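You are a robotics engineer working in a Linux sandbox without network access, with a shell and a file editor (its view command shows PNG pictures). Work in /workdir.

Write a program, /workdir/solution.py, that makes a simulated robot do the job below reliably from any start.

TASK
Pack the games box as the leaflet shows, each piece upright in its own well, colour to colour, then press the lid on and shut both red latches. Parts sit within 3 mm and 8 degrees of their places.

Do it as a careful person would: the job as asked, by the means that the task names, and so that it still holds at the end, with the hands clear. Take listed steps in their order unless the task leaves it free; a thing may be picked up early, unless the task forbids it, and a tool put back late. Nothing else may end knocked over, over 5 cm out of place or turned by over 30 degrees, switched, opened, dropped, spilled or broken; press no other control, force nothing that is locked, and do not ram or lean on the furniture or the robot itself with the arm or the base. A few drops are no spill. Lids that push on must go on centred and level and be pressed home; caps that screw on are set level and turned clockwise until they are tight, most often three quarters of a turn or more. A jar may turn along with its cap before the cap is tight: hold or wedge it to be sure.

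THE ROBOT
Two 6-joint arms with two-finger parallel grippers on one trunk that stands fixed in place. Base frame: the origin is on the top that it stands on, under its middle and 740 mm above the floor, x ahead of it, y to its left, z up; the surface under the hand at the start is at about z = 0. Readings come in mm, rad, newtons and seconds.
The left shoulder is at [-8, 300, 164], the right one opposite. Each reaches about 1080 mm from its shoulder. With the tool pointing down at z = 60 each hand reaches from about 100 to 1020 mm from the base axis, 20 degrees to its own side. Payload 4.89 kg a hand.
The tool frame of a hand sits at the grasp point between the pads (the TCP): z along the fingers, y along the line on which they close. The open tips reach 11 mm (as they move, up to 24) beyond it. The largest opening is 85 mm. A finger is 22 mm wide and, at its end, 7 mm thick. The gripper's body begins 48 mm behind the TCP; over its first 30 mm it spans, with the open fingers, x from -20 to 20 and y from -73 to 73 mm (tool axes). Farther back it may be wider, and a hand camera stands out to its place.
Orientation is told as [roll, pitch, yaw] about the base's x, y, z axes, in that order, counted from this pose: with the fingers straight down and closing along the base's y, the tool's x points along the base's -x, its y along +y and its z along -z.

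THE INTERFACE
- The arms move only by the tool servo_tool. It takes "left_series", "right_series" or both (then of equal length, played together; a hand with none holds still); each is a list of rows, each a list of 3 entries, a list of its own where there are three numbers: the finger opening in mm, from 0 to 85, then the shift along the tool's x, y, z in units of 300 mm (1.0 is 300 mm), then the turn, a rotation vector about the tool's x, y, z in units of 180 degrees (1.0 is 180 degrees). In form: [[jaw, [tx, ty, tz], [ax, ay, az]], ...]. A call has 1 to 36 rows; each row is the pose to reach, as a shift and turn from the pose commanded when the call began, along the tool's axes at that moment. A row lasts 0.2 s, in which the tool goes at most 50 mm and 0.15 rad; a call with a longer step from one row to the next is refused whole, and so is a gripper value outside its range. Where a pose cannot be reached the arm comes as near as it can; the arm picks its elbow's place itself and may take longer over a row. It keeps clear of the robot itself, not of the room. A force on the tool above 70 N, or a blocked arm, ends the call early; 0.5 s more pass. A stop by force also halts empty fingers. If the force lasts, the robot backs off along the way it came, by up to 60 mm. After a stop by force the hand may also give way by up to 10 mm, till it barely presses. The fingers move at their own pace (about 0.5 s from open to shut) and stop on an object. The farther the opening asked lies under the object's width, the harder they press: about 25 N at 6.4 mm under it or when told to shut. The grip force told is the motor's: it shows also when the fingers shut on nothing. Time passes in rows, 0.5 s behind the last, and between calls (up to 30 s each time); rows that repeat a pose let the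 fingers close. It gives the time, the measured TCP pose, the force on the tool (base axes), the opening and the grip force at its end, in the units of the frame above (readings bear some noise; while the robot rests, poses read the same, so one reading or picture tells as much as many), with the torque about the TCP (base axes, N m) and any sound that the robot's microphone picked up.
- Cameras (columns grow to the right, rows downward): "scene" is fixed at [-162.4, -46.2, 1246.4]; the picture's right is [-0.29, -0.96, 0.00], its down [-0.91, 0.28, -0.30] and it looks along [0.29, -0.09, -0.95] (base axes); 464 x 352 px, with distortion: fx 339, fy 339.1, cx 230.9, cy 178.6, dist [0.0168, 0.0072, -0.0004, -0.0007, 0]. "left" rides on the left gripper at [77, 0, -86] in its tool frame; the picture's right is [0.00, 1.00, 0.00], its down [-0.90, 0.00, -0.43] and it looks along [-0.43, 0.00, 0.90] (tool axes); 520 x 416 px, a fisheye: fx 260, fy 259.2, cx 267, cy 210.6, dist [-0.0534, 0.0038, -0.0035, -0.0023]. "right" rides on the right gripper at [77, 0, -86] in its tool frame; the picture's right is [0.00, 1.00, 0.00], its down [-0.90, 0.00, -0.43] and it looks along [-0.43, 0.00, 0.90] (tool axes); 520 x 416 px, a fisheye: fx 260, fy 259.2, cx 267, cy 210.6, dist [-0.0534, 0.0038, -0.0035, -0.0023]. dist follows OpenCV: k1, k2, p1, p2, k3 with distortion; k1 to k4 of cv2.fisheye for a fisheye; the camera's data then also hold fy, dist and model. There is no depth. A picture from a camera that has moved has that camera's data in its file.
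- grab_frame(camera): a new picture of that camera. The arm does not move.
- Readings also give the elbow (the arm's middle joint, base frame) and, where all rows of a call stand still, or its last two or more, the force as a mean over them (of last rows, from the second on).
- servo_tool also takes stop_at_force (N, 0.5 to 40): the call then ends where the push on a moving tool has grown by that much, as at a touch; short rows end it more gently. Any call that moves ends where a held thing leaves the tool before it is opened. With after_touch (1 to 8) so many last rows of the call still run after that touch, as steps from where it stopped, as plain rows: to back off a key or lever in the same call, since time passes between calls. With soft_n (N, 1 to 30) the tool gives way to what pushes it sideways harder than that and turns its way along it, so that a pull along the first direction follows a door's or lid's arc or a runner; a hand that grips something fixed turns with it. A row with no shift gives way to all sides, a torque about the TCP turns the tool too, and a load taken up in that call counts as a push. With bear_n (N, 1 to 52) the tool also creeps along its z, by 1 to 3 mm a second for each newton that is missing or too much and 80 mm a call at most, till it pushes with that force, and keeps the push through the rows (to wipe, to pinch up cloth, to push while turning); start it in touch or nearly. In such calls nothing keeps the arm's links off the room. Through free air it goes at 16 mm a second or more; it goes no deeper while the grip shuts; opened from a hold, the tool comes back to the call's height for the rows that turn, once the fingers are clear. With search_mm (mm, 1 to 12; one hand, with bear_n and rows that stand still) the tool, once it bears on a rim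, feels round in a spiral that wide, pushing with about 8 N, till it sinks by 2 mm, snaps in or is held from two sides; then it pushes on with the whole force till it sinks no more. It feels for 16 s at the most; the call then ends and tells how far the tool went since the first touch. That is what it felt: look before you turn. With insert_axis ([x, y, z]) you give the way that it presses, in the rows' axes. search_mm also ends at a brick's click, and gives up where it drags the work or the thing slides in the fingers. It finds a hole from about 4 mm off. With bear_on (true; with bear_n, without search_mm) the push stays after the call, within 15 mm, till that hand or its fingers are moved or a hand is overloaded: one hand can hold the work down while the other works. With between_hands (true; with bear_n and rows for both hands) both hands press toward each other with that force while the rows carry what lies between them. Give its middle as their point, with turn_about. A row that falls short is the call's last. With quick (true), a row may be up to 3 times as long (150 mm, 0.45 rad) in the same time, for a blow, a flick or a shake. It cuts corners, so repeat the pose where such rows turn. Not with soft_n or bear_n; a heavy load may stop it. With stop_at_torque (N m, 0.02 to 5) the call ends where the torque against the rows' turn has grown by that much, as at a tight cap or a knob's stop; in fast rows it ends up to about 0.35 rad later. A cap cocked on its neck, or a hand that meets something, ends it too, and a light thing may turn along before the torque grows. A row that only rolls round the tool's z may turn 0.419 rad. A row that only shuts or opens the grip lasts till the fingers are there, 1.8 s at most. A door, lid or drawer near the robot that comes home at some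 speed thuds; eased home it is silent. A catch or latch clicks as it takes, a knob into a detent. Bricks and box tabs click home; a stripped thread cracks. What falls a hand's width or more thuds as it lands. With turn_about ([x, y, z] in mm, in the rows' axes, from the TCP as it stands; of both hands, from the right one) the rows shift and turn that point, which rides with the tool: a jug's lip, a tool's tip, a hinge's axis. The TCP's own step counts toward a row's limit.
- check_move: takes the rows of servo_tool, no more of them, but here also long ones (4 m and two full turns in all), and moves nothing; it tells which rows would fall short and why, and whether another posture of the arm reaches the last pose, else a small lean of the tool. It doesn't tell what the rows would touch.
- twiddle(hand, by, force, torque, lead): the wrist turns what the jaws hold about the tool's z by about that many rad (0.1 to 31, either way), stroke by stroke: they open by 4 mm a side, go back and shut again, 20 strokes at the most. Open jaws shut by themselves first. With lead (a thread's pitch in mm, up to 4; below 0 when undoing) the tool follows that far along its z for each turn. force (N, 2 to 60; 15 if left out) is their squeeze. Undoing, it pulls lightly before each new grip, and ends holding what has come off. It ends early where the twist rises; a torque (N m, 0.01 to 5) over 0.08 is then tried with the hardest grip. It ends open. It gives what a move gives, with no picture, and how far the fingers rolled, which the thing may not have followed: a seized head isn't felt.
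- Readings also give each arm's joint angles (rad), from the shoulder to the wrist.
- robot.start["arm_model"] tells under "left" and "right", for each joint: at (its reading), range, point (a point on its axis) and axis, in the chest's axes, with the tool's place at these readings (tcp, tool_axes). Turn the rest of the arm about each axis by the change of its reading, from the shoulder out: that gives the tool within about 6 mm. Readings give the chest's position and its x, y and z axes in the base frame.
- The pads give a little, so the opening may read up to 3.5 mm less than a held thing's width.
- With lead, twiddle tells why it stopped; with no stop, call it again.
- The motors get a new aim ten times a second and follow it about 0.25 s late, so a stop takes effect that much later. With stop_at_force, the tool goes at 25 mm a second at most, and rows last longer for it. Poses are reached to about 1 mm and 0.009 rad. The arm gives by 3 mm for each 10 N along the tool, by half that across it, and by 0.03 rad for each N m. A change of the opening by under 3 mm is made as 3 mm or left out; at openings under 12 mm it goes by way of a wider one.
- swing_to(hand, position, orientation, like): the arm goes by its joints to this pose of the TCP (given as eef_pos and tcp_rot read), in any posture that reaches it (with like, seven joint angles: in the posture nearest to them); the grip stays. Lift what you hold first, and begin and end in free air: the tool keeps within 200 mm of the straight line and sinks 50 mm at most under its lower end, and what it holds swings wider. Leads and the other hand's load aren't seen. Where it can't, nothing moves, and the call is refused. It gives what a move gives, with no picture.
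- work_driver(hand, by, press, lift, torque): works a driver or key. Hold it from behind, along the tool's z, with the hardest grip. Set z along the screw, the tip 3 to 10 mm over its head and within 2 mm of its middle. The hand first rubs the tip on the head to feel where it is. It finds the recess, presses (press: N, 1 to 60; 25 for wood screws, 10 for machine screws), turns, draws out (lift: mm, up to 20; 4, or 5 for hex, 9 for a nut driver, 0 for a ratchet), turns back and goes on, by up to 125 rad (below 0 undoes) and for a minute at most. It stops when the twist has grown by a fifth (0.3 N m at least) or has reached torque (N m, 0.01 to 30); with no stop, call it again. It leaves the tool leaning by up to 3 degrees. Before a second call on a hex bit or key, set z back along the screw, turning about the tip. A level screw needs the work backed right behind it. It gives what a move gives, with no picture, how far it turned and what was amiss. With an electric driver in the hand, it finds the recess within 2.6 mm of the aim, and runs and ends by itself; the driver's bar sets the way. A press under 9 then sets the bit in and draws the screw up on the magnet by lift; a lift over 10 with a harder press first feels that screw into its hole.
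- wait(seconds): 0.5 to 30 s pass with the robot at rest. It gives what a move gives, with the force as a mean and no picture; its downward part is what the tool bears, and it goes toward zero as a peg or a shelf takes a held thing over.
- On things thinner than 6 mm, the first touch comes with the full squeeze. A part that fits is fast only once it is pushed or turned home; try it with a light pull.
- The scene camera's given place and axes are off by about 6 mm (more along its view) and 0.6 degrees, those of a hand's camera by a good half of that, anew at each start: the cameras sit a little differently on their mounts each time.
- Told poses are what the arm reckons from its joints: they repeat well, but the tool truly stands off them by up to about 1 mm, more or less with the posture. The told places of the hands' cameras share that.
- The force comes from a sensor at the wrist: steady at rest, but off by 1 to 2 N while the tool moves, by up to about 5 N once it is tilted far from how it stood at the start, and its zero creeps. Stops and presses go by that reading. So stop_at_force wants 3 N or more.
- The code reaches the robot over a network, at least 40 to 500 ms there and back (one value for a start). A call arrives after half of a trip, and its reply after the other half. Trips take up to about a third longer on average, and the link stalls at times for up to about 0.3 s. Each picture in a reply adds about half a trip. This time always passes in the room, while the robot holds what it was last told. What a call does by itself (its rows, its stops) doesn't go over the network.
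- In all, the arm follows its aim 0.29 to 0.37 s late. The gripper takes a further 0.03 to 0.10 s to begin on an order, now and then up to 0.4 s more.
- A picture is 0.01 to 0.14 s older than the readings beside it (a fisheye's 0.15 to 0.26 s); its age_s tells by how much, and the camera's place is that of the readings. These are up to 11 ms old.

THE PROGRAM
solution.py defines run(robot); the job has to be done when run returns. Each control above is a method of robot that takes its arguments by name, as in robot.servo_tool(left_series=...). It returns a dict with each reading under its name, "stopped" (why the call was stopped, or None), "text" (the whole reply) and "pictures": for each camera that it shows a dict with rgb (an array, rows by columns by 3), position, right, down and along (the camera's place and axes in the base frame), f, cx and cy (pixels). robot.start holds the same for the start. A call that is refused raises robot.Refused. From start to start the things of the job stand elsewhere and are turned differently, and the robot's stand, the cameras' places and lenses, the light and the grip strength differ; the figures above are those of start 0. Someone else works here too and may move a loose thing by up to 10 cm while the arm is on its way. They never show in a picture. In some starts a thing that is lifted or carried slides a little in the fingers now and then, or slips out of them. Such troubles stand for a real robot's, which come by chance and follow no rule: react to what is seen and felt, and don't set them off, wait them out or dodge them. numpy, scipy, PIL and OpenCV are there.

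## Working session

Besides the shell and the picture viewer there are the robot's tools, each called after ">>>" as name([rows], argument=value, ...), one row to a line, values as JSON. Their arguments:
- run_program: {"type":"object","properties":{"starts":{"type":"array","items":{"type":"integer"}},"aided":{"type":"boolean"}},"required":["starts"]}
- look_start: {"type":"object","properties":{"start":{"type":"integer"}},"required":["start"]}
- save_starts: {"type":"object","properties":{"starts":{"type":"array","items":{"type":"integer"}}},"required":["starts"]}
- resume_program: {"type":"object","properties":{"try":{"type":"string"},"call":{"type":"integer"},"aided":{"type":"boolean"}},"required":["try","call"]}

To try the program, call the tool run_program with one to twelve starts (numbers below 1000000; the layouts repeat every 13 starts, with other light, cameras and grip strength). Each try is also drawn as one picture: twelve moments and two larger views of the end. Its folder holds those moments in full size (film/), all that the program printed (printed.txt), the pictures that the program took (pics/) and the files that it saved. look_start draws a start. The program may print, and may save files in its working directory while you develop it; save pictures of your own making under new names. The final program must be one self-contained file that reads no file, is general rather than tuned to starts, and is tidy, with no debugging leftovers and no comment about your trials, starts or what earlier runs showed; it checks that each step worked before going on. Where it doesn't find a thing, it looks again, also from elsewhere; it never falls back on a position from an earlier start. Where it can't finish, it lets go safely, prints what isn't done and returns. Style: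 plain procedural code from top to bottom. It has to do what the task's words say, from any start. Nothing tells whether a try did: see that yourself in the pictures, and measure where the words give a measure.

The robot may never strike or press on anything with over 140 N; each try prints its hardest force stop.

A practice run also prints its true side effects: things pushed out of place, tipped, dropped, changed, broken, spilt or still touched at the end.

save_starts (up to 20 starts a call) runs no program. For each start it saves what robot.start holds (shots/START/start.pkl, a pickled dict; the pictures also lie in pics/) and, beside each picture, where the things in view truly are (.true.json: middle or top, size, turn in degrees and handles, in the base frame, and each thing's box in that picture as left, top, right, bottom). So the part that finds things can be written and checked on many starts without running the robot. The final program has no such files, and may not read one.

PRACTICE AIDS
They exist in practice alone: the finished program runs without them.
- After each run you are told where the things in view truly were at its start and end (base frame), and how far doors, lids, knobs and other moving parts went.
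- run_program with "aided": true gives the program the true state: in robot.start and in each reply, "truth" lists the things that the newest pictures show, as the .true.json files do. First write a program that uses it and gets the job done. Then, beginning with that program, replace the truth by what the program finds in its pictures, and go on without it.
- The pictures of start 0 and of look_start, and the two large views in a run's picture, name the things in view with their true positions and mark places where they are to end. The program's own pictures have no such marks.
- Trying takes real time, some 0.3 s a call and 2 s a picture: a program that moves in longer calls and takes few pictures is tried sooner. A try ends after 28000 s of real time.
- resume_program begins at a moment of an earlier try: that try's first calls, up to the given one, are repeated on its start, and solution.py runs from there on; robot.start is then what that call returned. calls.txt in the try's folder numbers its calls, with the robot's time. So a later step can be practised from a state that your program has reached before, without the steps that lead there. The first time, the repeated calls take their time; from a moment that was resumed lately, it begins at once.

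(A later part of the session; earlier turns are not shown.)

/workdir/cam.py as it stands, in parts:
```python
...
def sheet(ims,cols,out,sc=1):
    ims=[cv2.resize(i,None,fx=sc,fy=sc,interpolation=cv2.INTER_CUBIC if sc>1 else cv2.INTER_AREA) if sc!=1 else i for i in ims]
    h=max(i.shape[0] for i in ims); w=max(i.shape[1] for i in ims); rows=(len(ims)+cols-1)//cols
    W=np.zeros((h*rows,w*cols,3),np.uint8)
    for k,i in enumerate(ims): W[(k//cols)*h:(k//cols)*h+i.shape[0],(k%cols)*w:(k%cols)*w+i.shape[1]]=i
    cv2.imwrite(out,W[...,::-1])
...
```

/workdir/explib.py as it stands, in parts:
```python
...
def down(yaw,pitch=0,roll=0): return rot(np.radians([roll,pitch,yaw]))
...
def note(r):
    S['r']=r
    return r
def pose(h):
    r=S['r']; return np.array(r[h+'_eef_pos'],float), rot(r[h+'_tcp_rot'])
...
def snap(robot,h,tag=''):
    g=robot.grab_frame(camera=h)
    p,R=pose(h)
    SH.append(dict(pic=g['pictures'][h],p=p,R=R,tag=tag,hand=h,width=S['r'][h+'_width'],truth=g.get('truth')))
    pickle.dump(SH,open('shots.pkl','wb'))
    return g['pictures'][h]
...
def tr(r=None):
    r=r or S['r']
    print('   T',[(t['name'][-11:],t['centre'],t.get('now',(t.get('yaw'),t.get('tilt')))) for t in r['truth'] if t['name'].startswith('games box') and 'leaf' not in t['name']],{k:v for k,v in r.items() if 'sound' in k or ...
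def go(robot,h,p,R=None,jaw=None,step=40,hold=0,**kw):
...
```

```bash
cd /workdir; cat runs/007_start4/printed.txt | tr -d "'" | sed 's/\.0\b//g' | head -44;  python3 -c "
from cam import *
S=pickle.load(open('runs/007_start4/shots.pkl','rb'))
def g(im): return (255*(im/255.)**.7).astype(np.uint8)
sheet([g(s['pic']['rgb'][::-1,::-1].copy()) for s in S],3,'v/a.png',1.2)
"; tail -3 runs/007_start4/calls.txt
```

```text
go [ 450 -300  300] -> [449.5, -300.2, 299.5] w 85.2 0.1 F [0.2, 0, 0.7]  []
go [ 276 -130  200] -> [276.1, -130.3, 199.8] w 85.2 0.1 F [0.1, -0.2, 0.8]  []
go [310 425 150] -> [310.3, 424.8, 149.7] w 36.4 0.1 F [-0.1, -0.5, -0.3]  []
go [310 425  46] -> [310.1, 424.8, 46] w 36.4 0.1 F [-0.1, -0.3, 0.2]  []
go [310 425  28] -> [310.4, 425.1, 32.9] w 36.4 0.1 F [0, 0.2, 1] stopped in row 9 (left hand): the force on the tool changed by as much []
go [310.  425.   33.9] -> [309.4, 424.9, 33.8] w 36.4 0.1 F [0, 0.2, 0.3]  []
go [310.  425.   33.9] -> [309.4, 424.9, 33.9] w 26.8 40.9 F [-0.5, 0, 0.2]  []
go [310 425 130] -> [310.9, 425.2, 129.7] w 26.8 40.8 F [6.2, 4.1, -5.3]  [the left upper arm leant on something, up to 8 N]
   T [(games box, [276, 120, 29], (-90, 0)), (mes box lid, [312, 426, 105], (-178, 2)), ( left latch, [276, 272, 32], 118), (right latch, [276, -33, 32], 118)] {}
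go [276 120 130] -> [274.5, 119.7, 129.4] w 27.2 40.7 F [-0.4, 0.2, -0.8]  [the left upper arm leant on something, up to 11 N]
   T [(games box, [276, 120, 29], (-90, 0)), (mes box lid, [275, 118, 105], (90, 2)), (right latch, [276, -33, 32], 118), ( left latch, [276, 272, 32], 118)] {}
go [276 120 100] -> [274.6, 120.4, 100] w 27.2 40.4 F [-0.6, -0.2, -0.9]  []
   T [(games box, [276, 120, 29], (-90, 0)), (mes box lid, [275, 119, 76], (90, 2)), ( left latch, [276, 272, 32], 118), (right latch, [276, -33, 32], 118)] {}
go [276 120  70] -> [275.1, 119.9, 95.3] w 27.2 41 F [0.1, -0.4, -0.7] stopped in row 5 (left hand): the force on the tool changed by as much []
   T [(games box, [276, 120, 29], (-90, 0)), (mes box lid, [275, 119, 71], (90, 1)), ( left latch, [276, 272, 32], 118.1), (right latch, [276, -33, 32], 118.1)] {}
go [276.  120.   93.3] -> [275.9, 120.3, 93.7] w 27.2 40.9 F [-1, -0.4, 1.2]  []
   T [(games box, [276, 120, 29], (-90, 0)), (mes box lid, [276, 119, 69], (91, 1)), ( left latch, [276, 272, 32], 118.1), (right latch, [276, -33, 32], 118.2)] {}
go [276.  120.   91.3] -> [275.9, 120.2, 92.3] w 26.8 40.5 F [-0.9, -0.8, 3.1]  []
   T [(games box, [275, 120, 29], (-90, 0)), (mes box lid, [276, 119, 68], (90, 0)), ( left latch, [276, 272, 32], 118.1), (right latch, [274, -33, 33], 118.2)] {}
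go [276.  120.   89.3] -> [275.8, 120, 88.8] w 26.8 40.5 F [-0.7, -0.2, -0.8]  []
   T [(games box, [276, 119, 29], (-90, 0)), (mes box lid, [276, 119, 64], (90, 0)), ( left latch, [277, 272, 32], 118.1), (right latch, [274, -33, 32], 118.2)] {}
go [276.  120.   87.3] -> [275.7, 119.8, 87.4] w 26.8 41.4 F [-0.4, -0.2, -0.1]  []
   T [(games box, [276, 119, 29], (-90, 0)), (mes box lid, [276, 119, 63], (90, 0)), ( left latch, [277, 272, 32], 118.2), (right latch, [274, -33, 32], 118.3)] {}
go [276.  120.   85.3] -> [275.6, 120.1, 84.9] w 26.8 40.8 F [-0.4, -0.1, -0.6]  []
   T [(games box, [276, 119, 29], (-90, 0)), (mes box lid, [276, 119, 60], (90, 0)), ( left latch, [277, 272, 32], 118.2), (right latch, [274, -33, 32], 118.3)] {}
go [276.  120.   95.3] -> [275.5, 120, 95.3] w 26.8 41.1 F [-0.4, -0.2, -1.5]  []
   T [(games box, [276, 119, 29], (-90, 0)), (mes box lid, [276, 119, 71], (90, 0)), ( left latch, [277, 272, 32], 118.2), (right latch, [274, -33, 32], 118.3)] {}
go [276.  120.   95.3] -> [275.5, 120, 95.3] w 36 0 F [-0.5, 0.1, -0.9]  []
   T [(games box, [276, 119, 29], (-90, 0)), (mes box lid, [276, 119, 55], (90, 0)), ( left latch, [277, 272, 32], 118.2), (right latch, [274, -33, 32], 118.3)] {}
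go [276 120 130] -> [275.7, 119.9, 129.6] w 36 0 F [-0.2, -0.8, -1.3]  []
   T [(games box, [276, 119, 29], (-90, 0)), (mes box lid, [276, 119, 55], (90, 0)), ( left latch, [277, 272, 32], 118.2), (right latch, [274, -33, 32], 118.3)] {}
go [ 150 -130  120] -> [196.1, -130.2, 149] w 85.2 0 F [0.5, -1.1, 0.6]  []
go [276 120 130] -> [275.6, 119.8, 129.5] w 0 33 F [-0.5, -0.8, -1.3]  []
go [276 120  95] -> [275.8, 119.8, 94.7] w 0 33.2 F [-0.6, -0.1, 0.3]  []
go [276 120  70] -> [275.3, 120, 85.1] w 0 31 F [-0.3, -0.3, 0.7] stopped in row 7 (left hand): the force on the tool changed by as much [heard: snap]
   T [(games box, [276, 119, 29], (-90, 0)), (mes box lid, [276, 119, 55], (90, 0)), ( left latch, [277, 272, 32], 118.2), (right latch, [274, -33, 32], 118.3)] {heard: snap}
go [276.  120.   82.6] -> [276, 119.8, 84.9] w 0 30.9 F [-2.2, 0, 6]  []
   T [(games box, [276, 119, 29], (-90, 0)), (mes box lid, [277, 119, 55], (90, 0)), ( left latch, [277, 272, 32], 118.2), (right latch, [275, -33, 32], 118.3)] {}
go [276.  120.   80.1] -> [276.1, 119.7, 84.8] w 0 30.6 F [-3.2, 1.9, 14.3]  []
   T [(games box, [276, 119, 29], (-90, 0)), (mes box lid, [277, 119, 54], (90, 0)), ( left latch, [278, 271, 32], 118.2), (right latch, [275, -33, 32], 118.4)] {}
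go [276.  120.   77.6] -> [276.2, 119.6, 84.7] w 0 31.2 F [-4.1, 2.9, 20.1]  []
   T [(games box, [277, 119, 29], (-90, 0)), (mes box lid, [277, 119, 54], (90, 0)), ( left latch, [278, 271, 32], 118.3), (right latch, [275, -34, 32], 118.4)] {}
go [276.  120.   75.1] -> [276.4, 119.5, 84.6] w 0 30.5 F [-5.5, 3.6, 25.6]  []
   T [(games box, [277, 119, 29], (-90, 0)), (mes box lid, [277, 119, 54], (90, 0)), ( left latch, [278, 271, 32], 118.3), (right latch, [276, -34, 32], 118.4)] {}
36 47.3 s servo_tool
37 48.6 s servo_tool
38 48.6 s grab_frame
```

View /workdir/v/a.png

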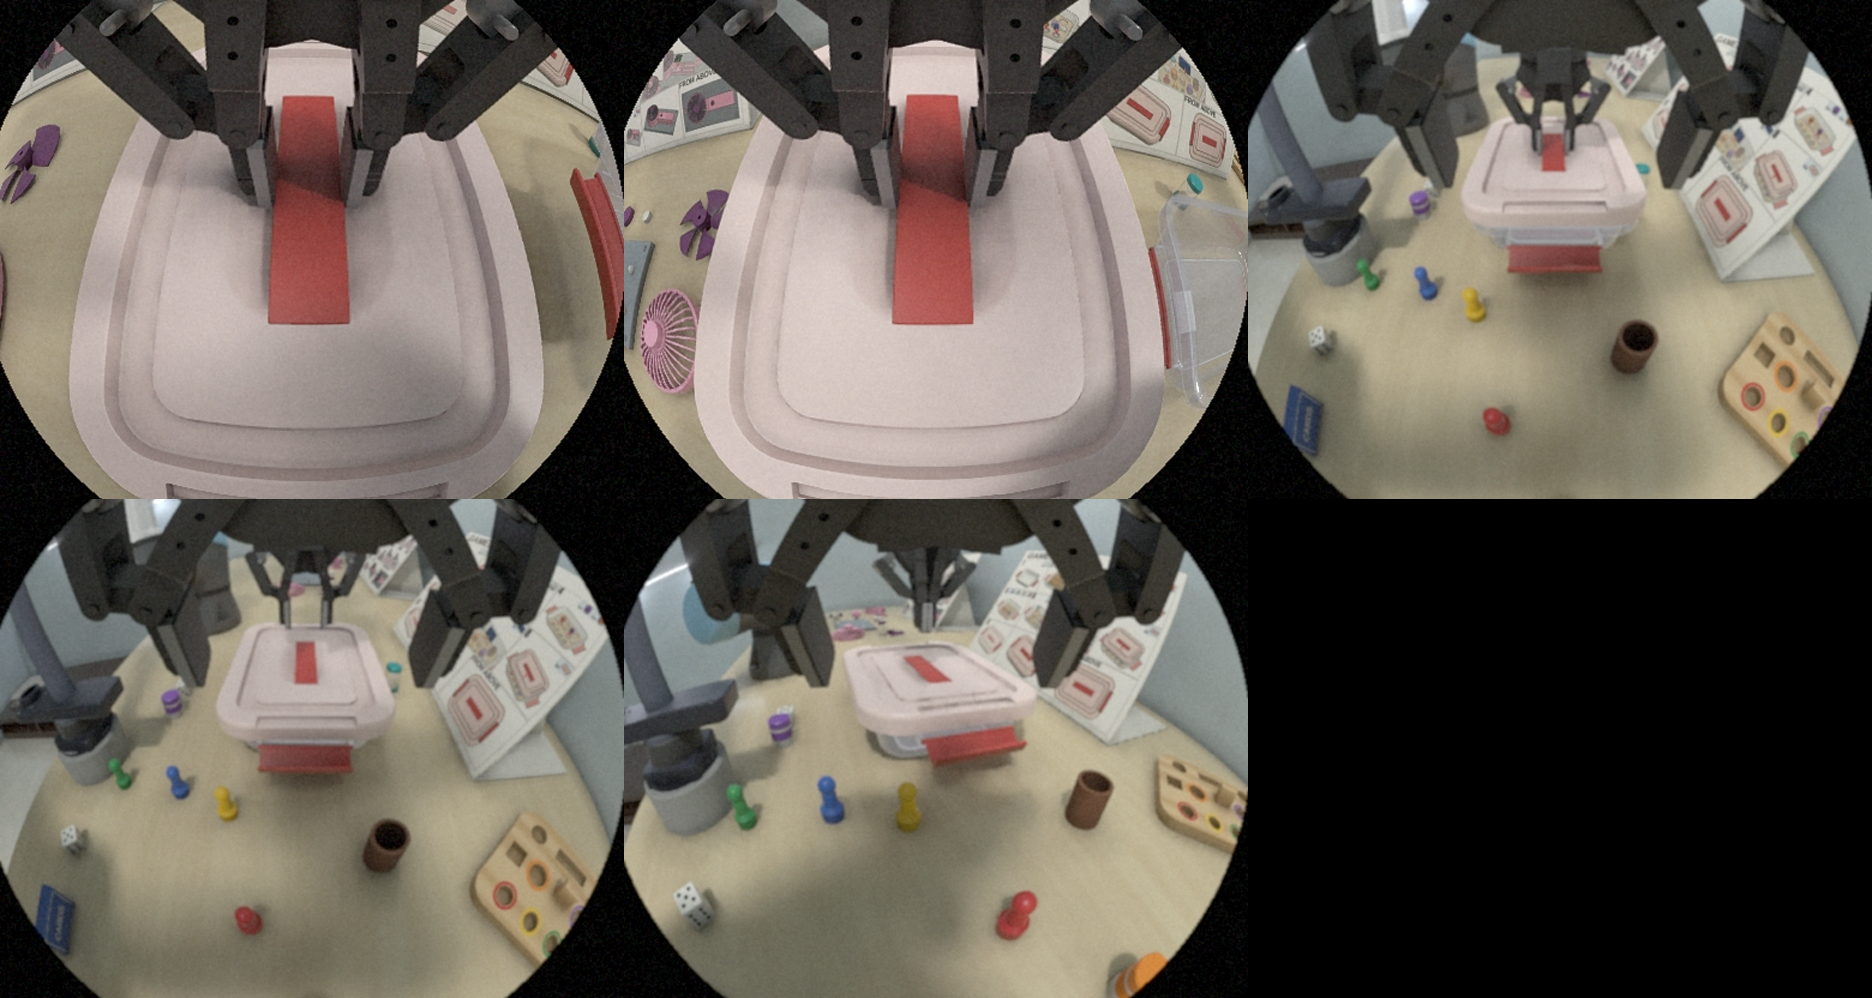

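```bash
cd /workdir; cat explib.py > solution.py; cat >> solution.py <<'E'
def run(robot):
    note(robot.start); h='left'; S['leftjaw']=20
    tr(robot.grab_frame(camera='scene'))
    note(robot.wait(seconds=0.5))
    R=down(-90)
    for u,v in ((31,-8),(28.5,-8),(27.5,-4),(26,0),(24,4),(22,8),(19,11),(15,13),(11,14),(8,14),(6,14),(4,14),(2,14),(0,14),(-2,14),(-4,14),(10,14),(30,14)):
        go(robot,h,[277,256+u+11,38+v+24],R,hold=1); tr()
    tr(robot.grab_frame(camera='scene'))
E
```

```text
(no output)
```

>>> resume_program(try="007_start4", call=37, aided=true)

```text
start 4: the program ran to its end; ended at 70 s after 21 calls; force stops 0; side effects: none; picture: runs/008_start4/film.png
truly, at the start (base frame, mm): games box middle [276.0, 120.0, 29.0], turned -90.0 degrees; wooden insert middle [530.0, -213.0, 19.0], turned -55.0 degrees; pawn middle [231.0, -183.0, 20.0], turned 109.0 degrees; pawn middle [200.0, -73.0, 20.0], turned -31.0 degrees; pawn middle [66.0, -42.0, 20.0], turned 0.0 degrees; pawn middle [144.0, -49.0, 20.0], turned 98.0 degrees; die middle [96.0, 138.0, 11.0], turned -3.0 degrees; counter tub middle [273.0, -268.0, 17.0], turned -15.0 degrees; die middle [29.0, -132.0, 11.0], turned -55.0 degrees; counter tub middle [94.0, 87.0, 17.0], turned -65.0 degrees; sand timer middle [404.0, 145.0, 21.0], turned 77.0 degrees; card pack middle [43.0, -230.0, 21.0], turned -86.0 degrees; dice shaker middle [342.0, -121.0, 20.0], turned -142.0 degrees; games box lid middle [310.0, 425.0, 10.0], turned -178.0 degrees; games box leaflet middle [564.0, 172.0, 133.0], turned -90.0 degrees; games box left latch middle [276.0, 272.0, 32.0], turned to 118.0 degrees (shut 0.0, open 120.0)
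truly, at the end (base frame, mm): games box middle [278.0, 90.0, 29.0], turned -90.0 degrees; wooden insert middle [530.0, -213.0, 19.0], turned -55.0 degrees; pawn middle [231.0, -183.0, 20.0], turned 109.0 degrees; pawn middle [200.0, -73.0, 20.0], turned -31.0 degrees; pawn middle [66.0, -42.0, 20.0], turned 0.0 degrees; pawn middle [144.0, -49.0, 20.0], turned 98.0 degrees; die middle [96.0, 138.0, 11.0], turned -3.0 degrees; counter tub middle [273.0, -268.0, 17.0], turned -15.0 degrees; die middle [29.0, -132.0, 11.0], turned -55.0 degrees; counter tub middle [94.0, 87.0, 17.0], turned -65.0 degrees; sand timer middle [404.0, 145.0, 21.0], turned 77.0 degrees; card pack middle [43.0, -230.0, 21.0], turned -86.0 degrees; dice shaker middle [342.0, -121.0, 20.0], turned -142.0 degrees; games box lid middle [278.0, 90.0, 55.0], turned 90.0 degrees; games box left latch middle [278.0, 243.0, 43.0], turned to 81.2 degrees (shut 0.0, open 120.0); games box right latch middle [277.0, -62.0, 32.0], turned to 118.8 degrees (shut 0.0, open 120.0)
truly, parts that move: games box left latch turns from 0 (shut) to 120 (open) degrees: 118 at the start, 79.7 to 118.8 on the way, 81.2 at the end; games box right latch turns from 0 (shut) to 120 (open) degrees: 118 at the start, 118 to 118.8 on the way, 118.8 at the end
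03.0, 55.0], (90.0, 0)), (' left latch', [278.0, 255.0, 43.0], 80.0), ('right latch', [277.0, -50.0, 32.0], 118.7)] {}
go [277 273  76] -> [277.8, 273.3, 75.6] w 20.0 0.1 F [-0.4, 0.8, -0.2]  []
   T [('games box', [278.0, 101.0, 29.0], (-90.0, 0)), ('mes box lid', [278.0, 101.0, 55.0], (90.0, 0)), (' left latch', [278.0, 254.0, 43.0], 80.2), ('right latch', [277.0, -52.0, 32.0], 118.7)] {}
go [277 271  76] -> [277.0, 271.4, 76.0] w 20.0 0.0 F [-0.6, 0.7, 0.2]  []
   T [('games box', [278.0, 99.0, 29.0], (-90.0, 0)), ('mes box lid', [278.0, 99.0, 55.0], (90.0, 0)), (' left latch', [278.0, 251.0, 43.0], 80.5), ('right latch', [277.0, -54.0, 32.0], 118.7)] {}
go [277 269  76] -> [277.4, 269.6, 75.8] w 20.0 0.1 F [-0.7, 0.7, 0.1]  []
   T [('games box', [278.0, 97.0, 29.0], (-90.0, 0)), ('mes box lid', [278.0, 97.0, 55.0], (90.0, 0)), (' left latch', [278.0, 249.0, 43.0], 81.0), ('right latch', [277.0, -56.0, 32.0], 118.7)] {}
go [277 267  76] -> [277.9, 267.6, 75.9] w 20.0 0.1 F [-0.7, 1.3, 0.2]  []
   T [('games box', [278.0, 95.0, 29.0], (-90.0, 0)), ('mes box lid', [278.0, 94.0, 55.0], (90.0, 0)), (' left latch', [278.0, 247.0, 43.0], 81.1), ('right latch', [277.0, -58.0, 32.0], 118.8)] {}
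go [277 265  76] -> [277.0, 265.3, 75.8] w 20.0 0.1 F [-0.4, 0.7, -0.1]  []
   T [('games box', [278.0, 92.0, 29.0], (-90.0, 0)), ('mes box lid', [278.0, 92.0, 55.0], (90.0, 0)), (' left latch', [278.0, 245.0, 43.0], 80.9), ('right latch', [277.0, -60.0, 32.0], 118.8)] {}
go [277 263  76] -> [277.1, 263.1, 75.9] w 20.0 0.0 F [-0.8, 0.5, 0.2]  []
   T [('games box', [278.0, 90.0, 29.0], (-90.0, 0)), ('mes box lid', [278.0, 90.0, 55.0], (90.0, 0)), (' left latch', [278.0, 243.0, 43.0], 81.2), ('right latch', [277.0, -62.0, 32.0], 118.8)] {}
go [277 277  76] -> [277.1, 277.0, 75.4] w 20.0 0.1 F [-0.5, -0.8, -0.5]  []
   T [('games box', [278.0, 90.0, 29.0], (-90.0, 0)), ('mes box lid', [278.0, 90.0, 55.0], (90.0, 0)), (' left latch', [278.0, 243.0, 43.0], 81.2), ('right latch', [277.0, -62.0, 32.0], 118.8)] {}
go [277 297  76] -> [277.2, 297.0, 75.3] w 20.0 0.0 F [-0.4, -0.8, -0.1]  []
   T [('games box', [278.0, 90.0, 29.0], (-90.0, 0)), ('mes box lid', [278.0, 90.0, 55.0], (90.0, 0)), (' left latch', [278.0, 243.0, 43.0], 81.2), ('right latch', [277.0, -62.0, 32.0], 118.8)] {}
   T [('games box', [278.0, 90.0, 29.0], (-90.0, 0)), ('mes box lid', [278.0, 90.0, 55.0], (90.0, 0)), (' left latch', [278.0, 243.0, 43.0], 81.2), ('right latch', [277.0, -62.0, 32.0], 118.8)] {}
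```

```bash
cd /workdir; cat runs/008*/printed.txt | tr -d "'" | sed -e 's/\.0\b//g' -e 's/, (right latch[^)]*)//' -e 's/, (mes box lid[^)]*))//' | head -24
```

```text
   T [(games box, [277, 119, 29], (-90, 0)), ( left latch, [278, 271, 32], 118.3)] {}
go [277 298  54] -> [277.5, 298.1, 53.6] w 20 0.1 F [-0.3, 0.1, -0.5]  []
   T [(games box, [277, 119, 29], (-90, 0)), ( left latch, [278, 271, 32], 118.3)] {}
go [277.  295.5  54. ] -> [276.8, 296.2, 53.5] w 20 0.1 F [-0.4, 0.9, -0.2]  []
   T [(games box, [277, 118, 29], (-90, 0)), ( left latch, [278, 270, 32], 118.8)] {}
go [277.  294.5  58. ] -> [276.9, 295.2, 57.8] w 20 0.1 F [-0.4, -0.1, -0.7]  []
   T [(games box, [277, 117, 29], (-90, 0)), ( left latch, [278, 270, 34], 111.4)] {}
go [277 293  62] -> [277.3, 293.1, 61.7] w 20 0 F [-0.1, 0.5, -0.6]  []
   T [(games box, [277, 116, 29], (-90, 0)), ( left latch, [278, 269, 36], 104)] {}
go [277 291  66] -> [277.2, 291, 65.7] w 20 0.2 F [-0.4, 0.3, -0.8]  []
   T [(games box, [277, 115, 29], (-90, 0)), ( left latch, [278, 268, 38], 97.5)] {}
go [277 289  70] -> [277.5, 289.1, 69.8] w 20 0.1 F [-0.2, 0.7, -0.2]  []
   T [(games box, [277, 114, 29], (-90, 0)), ( left latch, [279, 268, 41], 90)] {}
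go [277 286  73] -> [276.8, 285.8, 72.8] w 20 0 F [0, 0.4, -0.4]  []
   T [(games box, [277, 112, 29], (-90, 0)), ( left latch, [278, 265, 42], 83.8)] {}
go [277 282  75] -> [277.3, 282.3, 74.6] w 20 0.1 F [-0.2, 0.8, -0.3]  []
   T [(games box, [278, 109, 29], (-90, 0)), ( left latch, [278, 262, 43], 80.6)] {}
go [277 278  76] -> [277, 278.3, 75.5] w 20 0.7 F [-0.8, 1, -0.4]  []
   T [(games box, [278, 106, 29], (-90, 0)), ( left latch, [278, 258, 43], 79.7)] {}
go [277 275  76] -> [277.6, 275.4, 75.5] w 20 0.1 F [-0.5, 1.1, -0.5]  []
   T [(games box, [278, 103, 29], (-90, 0)), ( left latch, [278, 255, 43], 80)] {}
go [277 273  76] -> [277.8, 273.3, 75.6] w 20 0.1 F [-0.4, 0.8, -0.2]  []
   T [(games box, [278, 101, 29], (-90, 0)), ( left latch, [278, 254, 43], 80.2)] {}
go [277 271  76] -> [277, 271.4, 76] w 20 0 F [-0.6, 0.7, 0.2]  []
```

```bash
cd /workdir; cat >> explib.py <<'E'
def lt(r=None):
    r=r or S['r']; T={t['name']:t for t in r['truth']}
    b=T['games box']; 
    return 'box %s %s lid %s L %s R %s %s'%(b['centre'],b['tilt'],T['games box lid']['centre'],T.get('games box left latch',{}).get('now'),T.get('games box right latch',{}).get('now'),r.get('heard',''))
E
cat explib.py > solution.py; cat >> solution.py <<'E'
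import io,contextlib
def run(robot):
    note(robot.start); h='left'; S['leftjaw']=20
    robot.grab_frame(camera='scene')
    note(robot.wait(seconds=0.5))
    R=down(-90)
    P=[(31,-8),(28,-8),(27,-3),(25,2),(22.5,7)]
    for a in range(28,113,12):
        r=23-(a-16)/96*1.5
        P.append((r*np.cos(np.radians(a))-1,r*np.sin(np.radians(a))+2))
    u,v=P[-1]
    P+=[(u,v-2),(u-1,v-4),(u-2,v-6),(u-3,v-8),(u-3,v+20)]
    for u,v in P:
        with contextlib.redirect_stdout(io.StringIO()):
            r=go(robot,h,[277,256+u+11,38+v+24],R,hold=1)
        print('%.1f %.1f'%(u,v),np.round(pose(h)[0]-[277,267,62],1)[1:],r['left_wrist_force'],lt())
    robot.grab_frame(camera='scene')
    go(robot,h,[277,256+20,130],R,hold=1,jaw=85)
    snap(robot,h)
E
```

```text
(no output)
```

>>> resume_program(try="007_start4", call=37, aided=true)

```text
start 4: the program ran to its end; ended at 71 s after 23 calls; force stops 0; side effects: none; picture: runs/009_start4/film.png
truly, at the start (base frame, mm): games box middle [276.0, 120.0, 29.0], turned -90.0 degrees; wooden insert middle [530.0, -213.0, 19.0], turned -55.0 degrees; pawn middle [231.0, -183.0, 20.0], turned 109.0 degrees; pawn middle [200.0, -73.0, 20.0], turned -31.0 degrees; pawn middle [66.0, -42.0, 20.0], turned 0.0 degrees; pawn middle [144.0, -49.0, 20.0], turned 98.0 degrees; die middle [96.0, 138.0, 11.0], turned -3.0 degrees; counter tub middle [273.0, -268.0, 17.0], turned -15.0 degrees; die middle [29.0, -132.0, 11.0], turned -55.0 degrees; counter tub middle [94.0, 87.0, 17.0], turned -65.0 degrees; sand timer middle [404.0, 145.0, 21.0], turned 77.0 degrees; card pack middle [43.0, -230.0, 21.0], turned -86.0 degrees; dice shaker middle [342.0, -121.0, 20.0], turned -142.0 degrees; games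 box lid middle [310.0, 425.0, 10.0], turned -178.0 degrees; games box leaflet middle [564.0, 172.0, 133.0], turned -90.0 degrees; games box left latch middle [276.0, 272.0, 32.0], turned to 118.0 degrees (shut 0.0, open 120.0)
truly, at the end (base frame, mm): games box middle [278.0, 82.0, 29.0], turned -90.0 degrees; wooden insert middle [530.0, -213.0, 19.0], turned -55.0 degrees; pawn middle [231.0, -183.0, 20.0], turned 109.0 degrees; pawn middle [200.0, -73.0, 20.0], turned -31.0 degrees; pawn middle [66.0, -42.0, 20.0], turned 0.0 degrees; pawn middle [144.0, -49.0, 20.0], turned 98.0 degrees; die middle [96.0, 138.0, 11.0], turned -3.0 degrees; counter tub middle [273.0, -268.0, 17.0], turned -15.0 degrees; die middle [29.0, -132.0, 11.0], turned -55.0 degrees; counter tub middle [94.0, 87.0, 17.0], turned -65.0 degrees; sand timer middle [404.0, 145.0, 21.0], turned 77.0 degrees; card pack middle [43.0, -230.0, 21.0], turned -86.0 degrees; dice shaker middle [342.0, -121.0, 20.0], turned -142.0 degrees; games box lid middle [278.0, 81.0, 55.0], turned 90.0 degrees; games box left latch middle [278.0, 235.0, 42.0], turned to 84.3 degrees (shut 0.0, open 120.0); games box right latch middle [278.0, -71.0, 32.0], turned to 118.8 degrees (shut 0.0, open 120.0)
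truly, parts that move: games box left latch turns from 0 (shut) to 120 (open) degrees: 118 at the start, 62.7 to 118.9 on the way, 84.3 at the end; games box right latch turns from 0 (shut) to 120 (open) degrees: 118.5 at the start, 118.5 to 118.8 on the way, 118.8 at the end
31.0 -8.0 [31.4 -8.6] [-0.2, 0.1, -0.2] box [277.0, 119.0, 29.0] 0 lid [277.0, 118.0, 55.0] L 118.3 R 118.5 
28.0 -8.0 [28.4 -8.7] [-0.8, 1.0, -0.4] box [277.0, 117.0, 29.0] 0 lid [277.0, 117.0, 55.0] L 118.9 R 118.5 
27.0 -3.0 [27.5 -3.6] [-0.6, 0.3, -0.9] box [277.0, 116.0, 29.0] 0 lid [277.0, 116.0, 55.0] L 111.5 R 118.5 
25.0 2.0 [25.5  1.2] [-0.3, 0.1, -0.8] box [277.0, 115.0, 29.0] 0 lid [277.0, 115.0, 55.0] L 103.4 R 118.5 
22.5 7.0 [22.5  6.6] [-0.6, 0.2, -0.4] box [277.0, 114.0, 29.0] 0 lid [278.0, 114.0, 55.0] L 94.0 R 118.5 
19.1 12.7 [19.5 12.8] [-0.4, -0.1, -0.9] box [277.0, 113.0, 29.0] 0 lid [278.0, 113.0, 55.0] L 83.9 R 118.6 
16.3 16.5 [16.4 15.6] [-0.2, 0.7, -0.4] box [277.0, 112.0, 29.0] 0 lid [278.0, 111.0, 55.0] L 77.7 R 118.6 
12.8 19.7 [13.2 19. ] [-0.9, 0.8, -0.3] box [277.0, 111.0, 29.0] 0 lid [278.0, 111.0, 55.0] L 69.9 R 118.6 
8.8 22.0 [ 9.2 21.3] [-0.9, 0.9, -0.2] box [278.0, 109.0, 29.0] 0 lid [278.0, 109.0, 55.0] L 65.2 R 118.6 
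4.3 23.4 [ 5.  22.4] [-0.5, 0.5, -0.5] box [278.0, 105.0, 29.0] 0 lid [278.0, 105.0, 55.0] L 64.2 R 118.7 
-0.2 23.9 [-0.3 23.5] [-0.7, 0.7, 0.4] box [278.0, 101.0, 29.0] 0 lid [278.0, 101.0, 55.0] L 62.7 R 118.7 
-4.8 23.4 [-4.1 23. ] [-0.3, 0.9, 0.5] box [278.0, 96.0, 29.0] 0 lid [278.0, 96.0, 55.0] L 64.3 R 118.7 
-9.1 21.9 [-8.4 21.7] [-0.2, 0.8, 0.1] box [278.0, 91.0, 29.0] 0 lid [278.0, 91.0, 55.0] L 67.0 R 118.7 
-9.1 19.9 [-8.3 19.8] [-0.5, 0.9, 0.8] box [278.0, 89.0, 29.0] 0 lid [278.0, 89.0, 55.0] L 71.3 R 118.8 
-10.1 17.9 [-9.2 17.9] [-0.1, 0.8, 0.5] box [278.0, 87.0, 29.0] 0 lid [278.0, 87.0, 55.0] L 75.3 R 118.8 
-11.1 15.9 [-11.2  15. ] [-0.6, 0.1, 0.2] box [278.0, 83.0, 29.0] 0 lid [278.0, 83.0, 55.0] L 81.3 R 118.8 
-12.1 13.9 [-12.   13.2] [-0.4, 0.4, 0.2] box [278.0, 82.0, 29.0] 0 lid [278.0, 81.0, 55.0] L 84.3 R 118.8 
-12.1 41.9 [-12.   41.7] [-0.5, -0.4, -1.0] box [278.0, 82.0, 29.0] 0 lid [278.0, 81.0, 55.0] L 84.3 R 118.8 
go [277 276 130] -> [277.0, 276.4, 129.6] w 85.2 0.1 F [-0.1, -0.5, -0.5]  []
```

```bash
cd /workdir; cat explib.py > solution.py; cat >> solution.py <<'E'
import io,contextlib
def run(robot):
    note(robot.start); h='left'; S['leftjaw']=20
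    robot.grab_frame(camera='scene')
    note(robot.wait(seconds=0.5))
    R=down(-90)
    P=[(33,-26),(28,-26),(27,-19),(25,-12),(22.5,-5)]
    for a in range(10,91,10):
        P.append((22*np.cos(np.radians(a))+0.5,-5+26*np.sin(np.radians(a))))
    u,v=P[-1]
    P+=[(u-2,v),(u-4,v),(u+5,v)]
    def st(u,v):
        with contextlib.redirect_stdout(io.StringIO()):
            r=go(robot,h,[277,256+u+11,38+v+24],R,hold=1)
        print('%.1f %.1f'%(u,v),np.round(pose(h)[0]-[277,267,62],1)[1:],r['left_wrist_force'],lt())
    for u,v in P: st(u,v)
    b=[t for t in S['r']['truth'] if t['name']=='games box'][0]['centre']
    go(robot,'right',[277,b[1]-70,150],down(90),jaw=0)
    go(robot,'right',[277,b[1]-70,92])
    go(robot,'right',[277,b[1]-70,76],step=4)
    st(u+5,v-4)
    for k in range(-2,12): st(u-4-k*1.5,v-4)
    st(u+5,v)
    robot.grab_frame(camera='scene')
    go(robot,h,[277,256+20,130],R,hold=1,jaw=85)
    snap(robot,h)
E
```

```text
(no output)
```

>>> resume_program(try="007_start4", call=37, aided=true)

```text
start 4: the program ran to its end; ended at 92 s after 41 calls; force stops 0; side effects: games box/cap is still touched; picture: runs/010_start4/film.png
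truly, at the start (base frame, mm): games box middle [276.0, 120.0, 29.0], turned -90.0 degrees; wooden insert middle [530.0, -213.0, 19.0], turned -55.0 degrees; pawn middle [231.0, -183.0, 20.0], turned 109.0 degrees; pawn middle [200.0, -73.0, 20.0], turned -31.0 degrees; pawn middle [66.0, -42.0, 20.0], turned 0.0 degrees; pawn middle [144.0, -49.0, 20.0], turned 98.0 degrees; die middle [96.0, 138.0, 11.0], turned -3.0 degrees; counter tub middle [273.0, -268.0, 17.0], turned -15.0 degrees; die middle [29.0, -132.0, 11.0], turned -55.0 degrees; counter tub middle [94.0, 87.0, 17.0], turned -65.0 degrees; sand timer middle [404.0, 145.0, 21.0], turned 77.0 degrees; card pack middle [43.0, -230.0, 21.0], turned -86.0 degrees; dice shaker middle [342.0, -121.0, 20.0], turned -142.0 degrees; games box lid middle [310.0, 425.0, 10.0], turned -178.0 degrees; games box leaflet middle [564.0, 172.0, 133.0], turned -90.0 degrees; games box left latch middle [276.0, 272.0, 32.0], turned to 118.0 degrees (shut 0.0, open 120.0)
truly, at the end (base frame, mm): wooden insert middle [530.0, -213.0, 19.0], turned -55.0 degrees; pawn middle [231.0, -183.0, 20.0], turned 109.0 degrees; pawn middle [200.0, -73.0, 20.0], turned -31.0 degrees; pawn middle [66.0, -42.0, 20.0], turned 0.0 degrees; pawn middle [144.0, -49.0, 20.0], turned 98.0 degrees; die middle [96.0, 138.0, 11.0], turned -3.0 degrees; counter tub middle [273.0, -268.0, 17.0], turned -15.0 degrees; die middle [29.0, -132.0, 11.0], turned -55.0 degrees; counter tub middle [94.0, 87.0, 17.0], turned -65.0 degrees; sand timer middle [404.0, 145.0, 21.0], turned 77.0 degrees; card pack middle [43.0, -230.0, 21.0], turned -86.0 degrees; dice shaker middle [342.0, -121.0, 20.0], turned -142.0 degrees; games box lid middle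 [280.0, 95.0, 54.0], turned 90.0 degrees; games box left latch middle [280.0, 244.0, 49.0], turned to 55.2 degrees (shut 0.0, open 120.0); games box right latch middle [279.0, -57.0, 32.0], turned to 119.2 degrees (shut 0.0, open 120.0); games box leaflet middle [564.0, 172.0, 133.0], turned -90.0 degrees
truly, parts that move: games box left latch turns from 0 (shut) to 120 (open) degrees: 118 at the start, 42 to 118.8 on the way, 55.2 at the end; games box right latch turns from 0 (shut) to 120 (open) degrees: 118.5 at the start, 118.5 to 119.2 on the way, 119.2 at the end
ox [278.0, 104.0, 29.0] 0 lid [278.0, 104.0, 55.0] L 65.6 R 118.7 
0.5 21.0 [ 1.1 20.9] [-0.7, 1.1, 0.0] box [278.0, 100.0, 29.0] 0 lid [278.0, 100.0, 55.0] L 65.5 R 118.7 
-1.5 21.0 [-0.8 21. ] [-0.4, 1.1, 0.2] box [278.0, 98.0, 29.0] 0 lid [278.0, 98.0, 55.0] L 65.9 R 118.7 
-3.5 21.0 [-2.9 19.9] [-0.7, 0.5, 0.0] box [278.0, 95.0, 29.0] 0 lid [278.0, 95.0, 55.0] L 69.4 R 118.7 
5.5 21.0 [ 5.5 20. ] [-0.4, -0.8, -0.4] box [278.0, 95.0, 29.0] 0 lid [278.0, 95.0, 55.0] L 69.4 R 118.8 
go [277.  25. 150.] -> [277.1, 25.0, 149.1] w 0.0 33.3 F [-0.2, -0.8, 0.6]  []
go [277.  25.  92.] -> [276.3, 25.0, 92.5] w 0.0 33.3 F [0.0, 0.2, 0.7]  []
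go [277.  25.  76.] -> [276.5, 25.0, 84.1] w 0.0 30.9 F [-4.1, -4.2, 22.6]  []
10.5 17.0 [11.1 16.4] [-0.4, 0.0, 0.0] box [278.0, 96.0, 29.0] 0 lid [278.0, 95.0, 54.0] L 69.4 R 118.8 
4.5 17.0 [ 5.3 16.4] [-0.3, -0.1, -0.3] box [278.0, 96.0, 29.0] 0 lid [279.0, 95.0, 54.0] L 69.4 R 118.8 
3.0 17.0 [ 3.3 16.4] [-0.2, -0.2, -0.4] box [278.0, 96.0, 29.0] 0 lid [279.0, 96.0, 54.0] L 69.4 R 118.8 
1.5 17.0 [ 2.1 16.4] [-0.5, 0.4, -0.4] box [278.0, 96.0, 29.0] 0 lid [279.0, 96.0, 54.0] L 69.5 R 118.9 
0.0 17.0 [ 0.3 16.4] [-0.4, 0.1, -0.3] box [278.0, 96.0, 29.0] 0 lid [279.0, 96.0, 54.0] L 69.5 R 118.9 
-1.5 17.0 [-0.6 16.5] [-0.4, 0.6, -0.4] box [279.0, 96.0, 29.0] 0 lid [279.0, 96.0, 54.0] L 69.4 R 118.9 
-3.0 17.0 [-2.2 17.9] [-0.6, 4.1, 2.9] box [279.0, 96.0, 29.0] 0 lid [279.0, 96.0, 54.0] L 65.6 R 119.0 
-4.5 17.0 [-3.  18.7] [0.7, 5.4, 4.7] box [279.0, 96.0, 29.0] 0 lid [279.0, 96.0, 54.0] L 63.4 R 119.0 
-6.0 17.0 [-3.5 19. ] [0.2, 6.9, 6.0] box [279.0, 96.0, 29.0] 0 lid [279.0, 96.0, 54.0] L 62.6 R 119.0 
-7.5 17.0 [-5.1 20. ] [-1.5, 9.9, 9.8] box [279.0, 96.0, 29.0] 0 lid [279.0, 95.0, 54.0] L 59.2 R 119.0 
-9.0 17.0 [-6.1 20.7] [-2.1, 11.3, 11.9] box [279.0, 95.0, 29.0] 0 lid [279.0, 95.0, 54.0] L 56.9 R 119.1 
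-10.5 17.0 [-7.6 21.7] [-3.0, 11.7, 13.8] box [279.0, 95.0, 29.0] 0 lid [279.0, 95.0, 54.0] L 53.3 R 119.1 
-12.0 17.0 [-9.4 22.6] [-4.0, 11.8, 16.5] box [279.0, 95.0, 29.0] 0 lid [279.0, 95.0, 54.0] L 49.5 R 119.1 
-13.5 17.0 [-11.2  23.8] [-2.3, 11.4, 19.6] box [279.0, 95.0, 29.0] 0 lid [279.0, 95.0, 54.0] L 44.7 R 119.1 
-15.0 17.0 [-12.4  24.4] [-1.8, 10.7, 20.4] box [279.0, 95.0, 29.0] 0 lid [279.0, 95.0, 54.0] L 42.0 R 119.2 
10.5 21.0 [10.6 20.3] [-0.3, -1.0, 0.0] box [279.0, 95.0, 29.0] 0 lid [279.0, 95.0, 54.0] L 55.1 R 119.2 
go [277 276 130] -> [276.9, 276.8, 129.8] w 85.2 0.1 F [0.0, -0.3, -0.5]  []
```

```bash
cd /workdir; cat runs/010*/printed.txt | sed -e 's/\.0\b//g' | head -22
```

```text
33 -26 [ 33.2 -26.7] [-0.2, -0.1, 0.1] box [277, 119, 29] 0 lid [277, 118, 55] L 118.3 R 118.5 
28 -26 [ 28.2 -26.8] [-0.6, 0.8, -0.2] box [277, 117, 29] 0 lid [278, 116, 55] L 118.8 R 118.5 
27 -19 [ 27.3 -19.4] [-0.5, -0.4, -1] box [277, 116, 29] 0 lid [278, 116, 55] L 108.6 R 118.5 
25 -12 [ 25.2 -12.4] [-0.1, 0.2, -0.6] box [277, 116, 29] 0 lid [277, 115, 55] L 97.9 R 118.5 
22.5 -5 [23. -5.] [-0.3, -0.1, -0.9] box [277, 115, 29] 0 lid [277, 115, 55] L 86.8 R 118.5 
22.2 -0.5 [22.2 -1. ] [-0.3, 0.1, -0.6] box [277, 115, 29] 0 lid [278, 114, 55] L 84.4 R 118.5 
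21.2 3.9 [21.4  3.3] [0, -0.1, -1] box [277, 114, 29] 0 lid [278, 114, 55] L 80.3 R 118.6 
19.6 8 [20.3  7.8] [-0.5, 0, -0.9] box [277, 114, 29] 0 lid [278, 113, 55] L 75.5 R 118.6 
17.4 11.7 [18.2 10.9] [-0.8, 0.6, -0.6] box [277, 113, 29] 0 lid [278, 113, 55] L 71.1 R 118.6 
14.6 14.9 [15. 14.] [-0.1, 0.6, -0.9] box [277, 111, 29] 0 lid [278, 111, 55] L 67.1 R 118.6 
11.5 17.5 [11.9 17.2] [-0.2, 0.4, -0.3] box [278, 110, 29] 0 lid [278, 110, 55] L 63.4 R 118.6 
8 19.4 [ 8.1 18.7] [-0.4, 1.1, 0] box [278, 106, 29] 0 lid [278, 106, 55] L 64.6 R 118.6 
4.3 20.6 [ 5.3 19.8] [-0.7, 0.8, 0.5] box [278, 104, 29] 0 lid [278, 104, 55] L 65.6 R 118.7 
0.5 21 [ 1.1 20.9] [-0.7, 1.1, 0] box [278, 100, 29] 0 lid [278, 100, 55] L 65.5 R 118.7 
-1.5 21 [-0.8 21. ] [-0.4, 1.1, 0.2] box [278, 98, 29] 0 lid [278, 98, 55] L 65.9 R 118.7 
-3.5 21 [-2.9 19.9] [-0.7, 0.5, 0] box [278, 95, 29] 0 lid [278, 95, 55] L 69.4 R 118.7 
5.5 21 [ 5.5 20. ] [-0.4, -0.8, -0.4] box [278, 95, 29] 0 lid [278, 95, 55] L 69.4 R 118.8 
go [277.  25. 150.] -> [277.1, 25, 149.1] w 0 33.3 F [-0.2, -0.8, 0.6]  []
go [277.  25.  92.] -> [276.3, 25, 92.5] w 0 33.3 F [0, 0.2, 0.7]  []
go [277.  25.  76.] -> [276.5, 25, 84.1] w 0 30.9 F [-4.1, -4.2, 22.6]  []
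10.5 17 [11.1 16.4] [-0.4, 0, 0] box [278, 96, 29] 0 lid [278, 95, 54] L 69.4 R 118.8 
4.5 17 [ 5.3 16.4] [-0.3, -0.1, -0.3] box [278, 96, 29] 0 lid [279, 95, 54] L 69.4 R 118.8 
```

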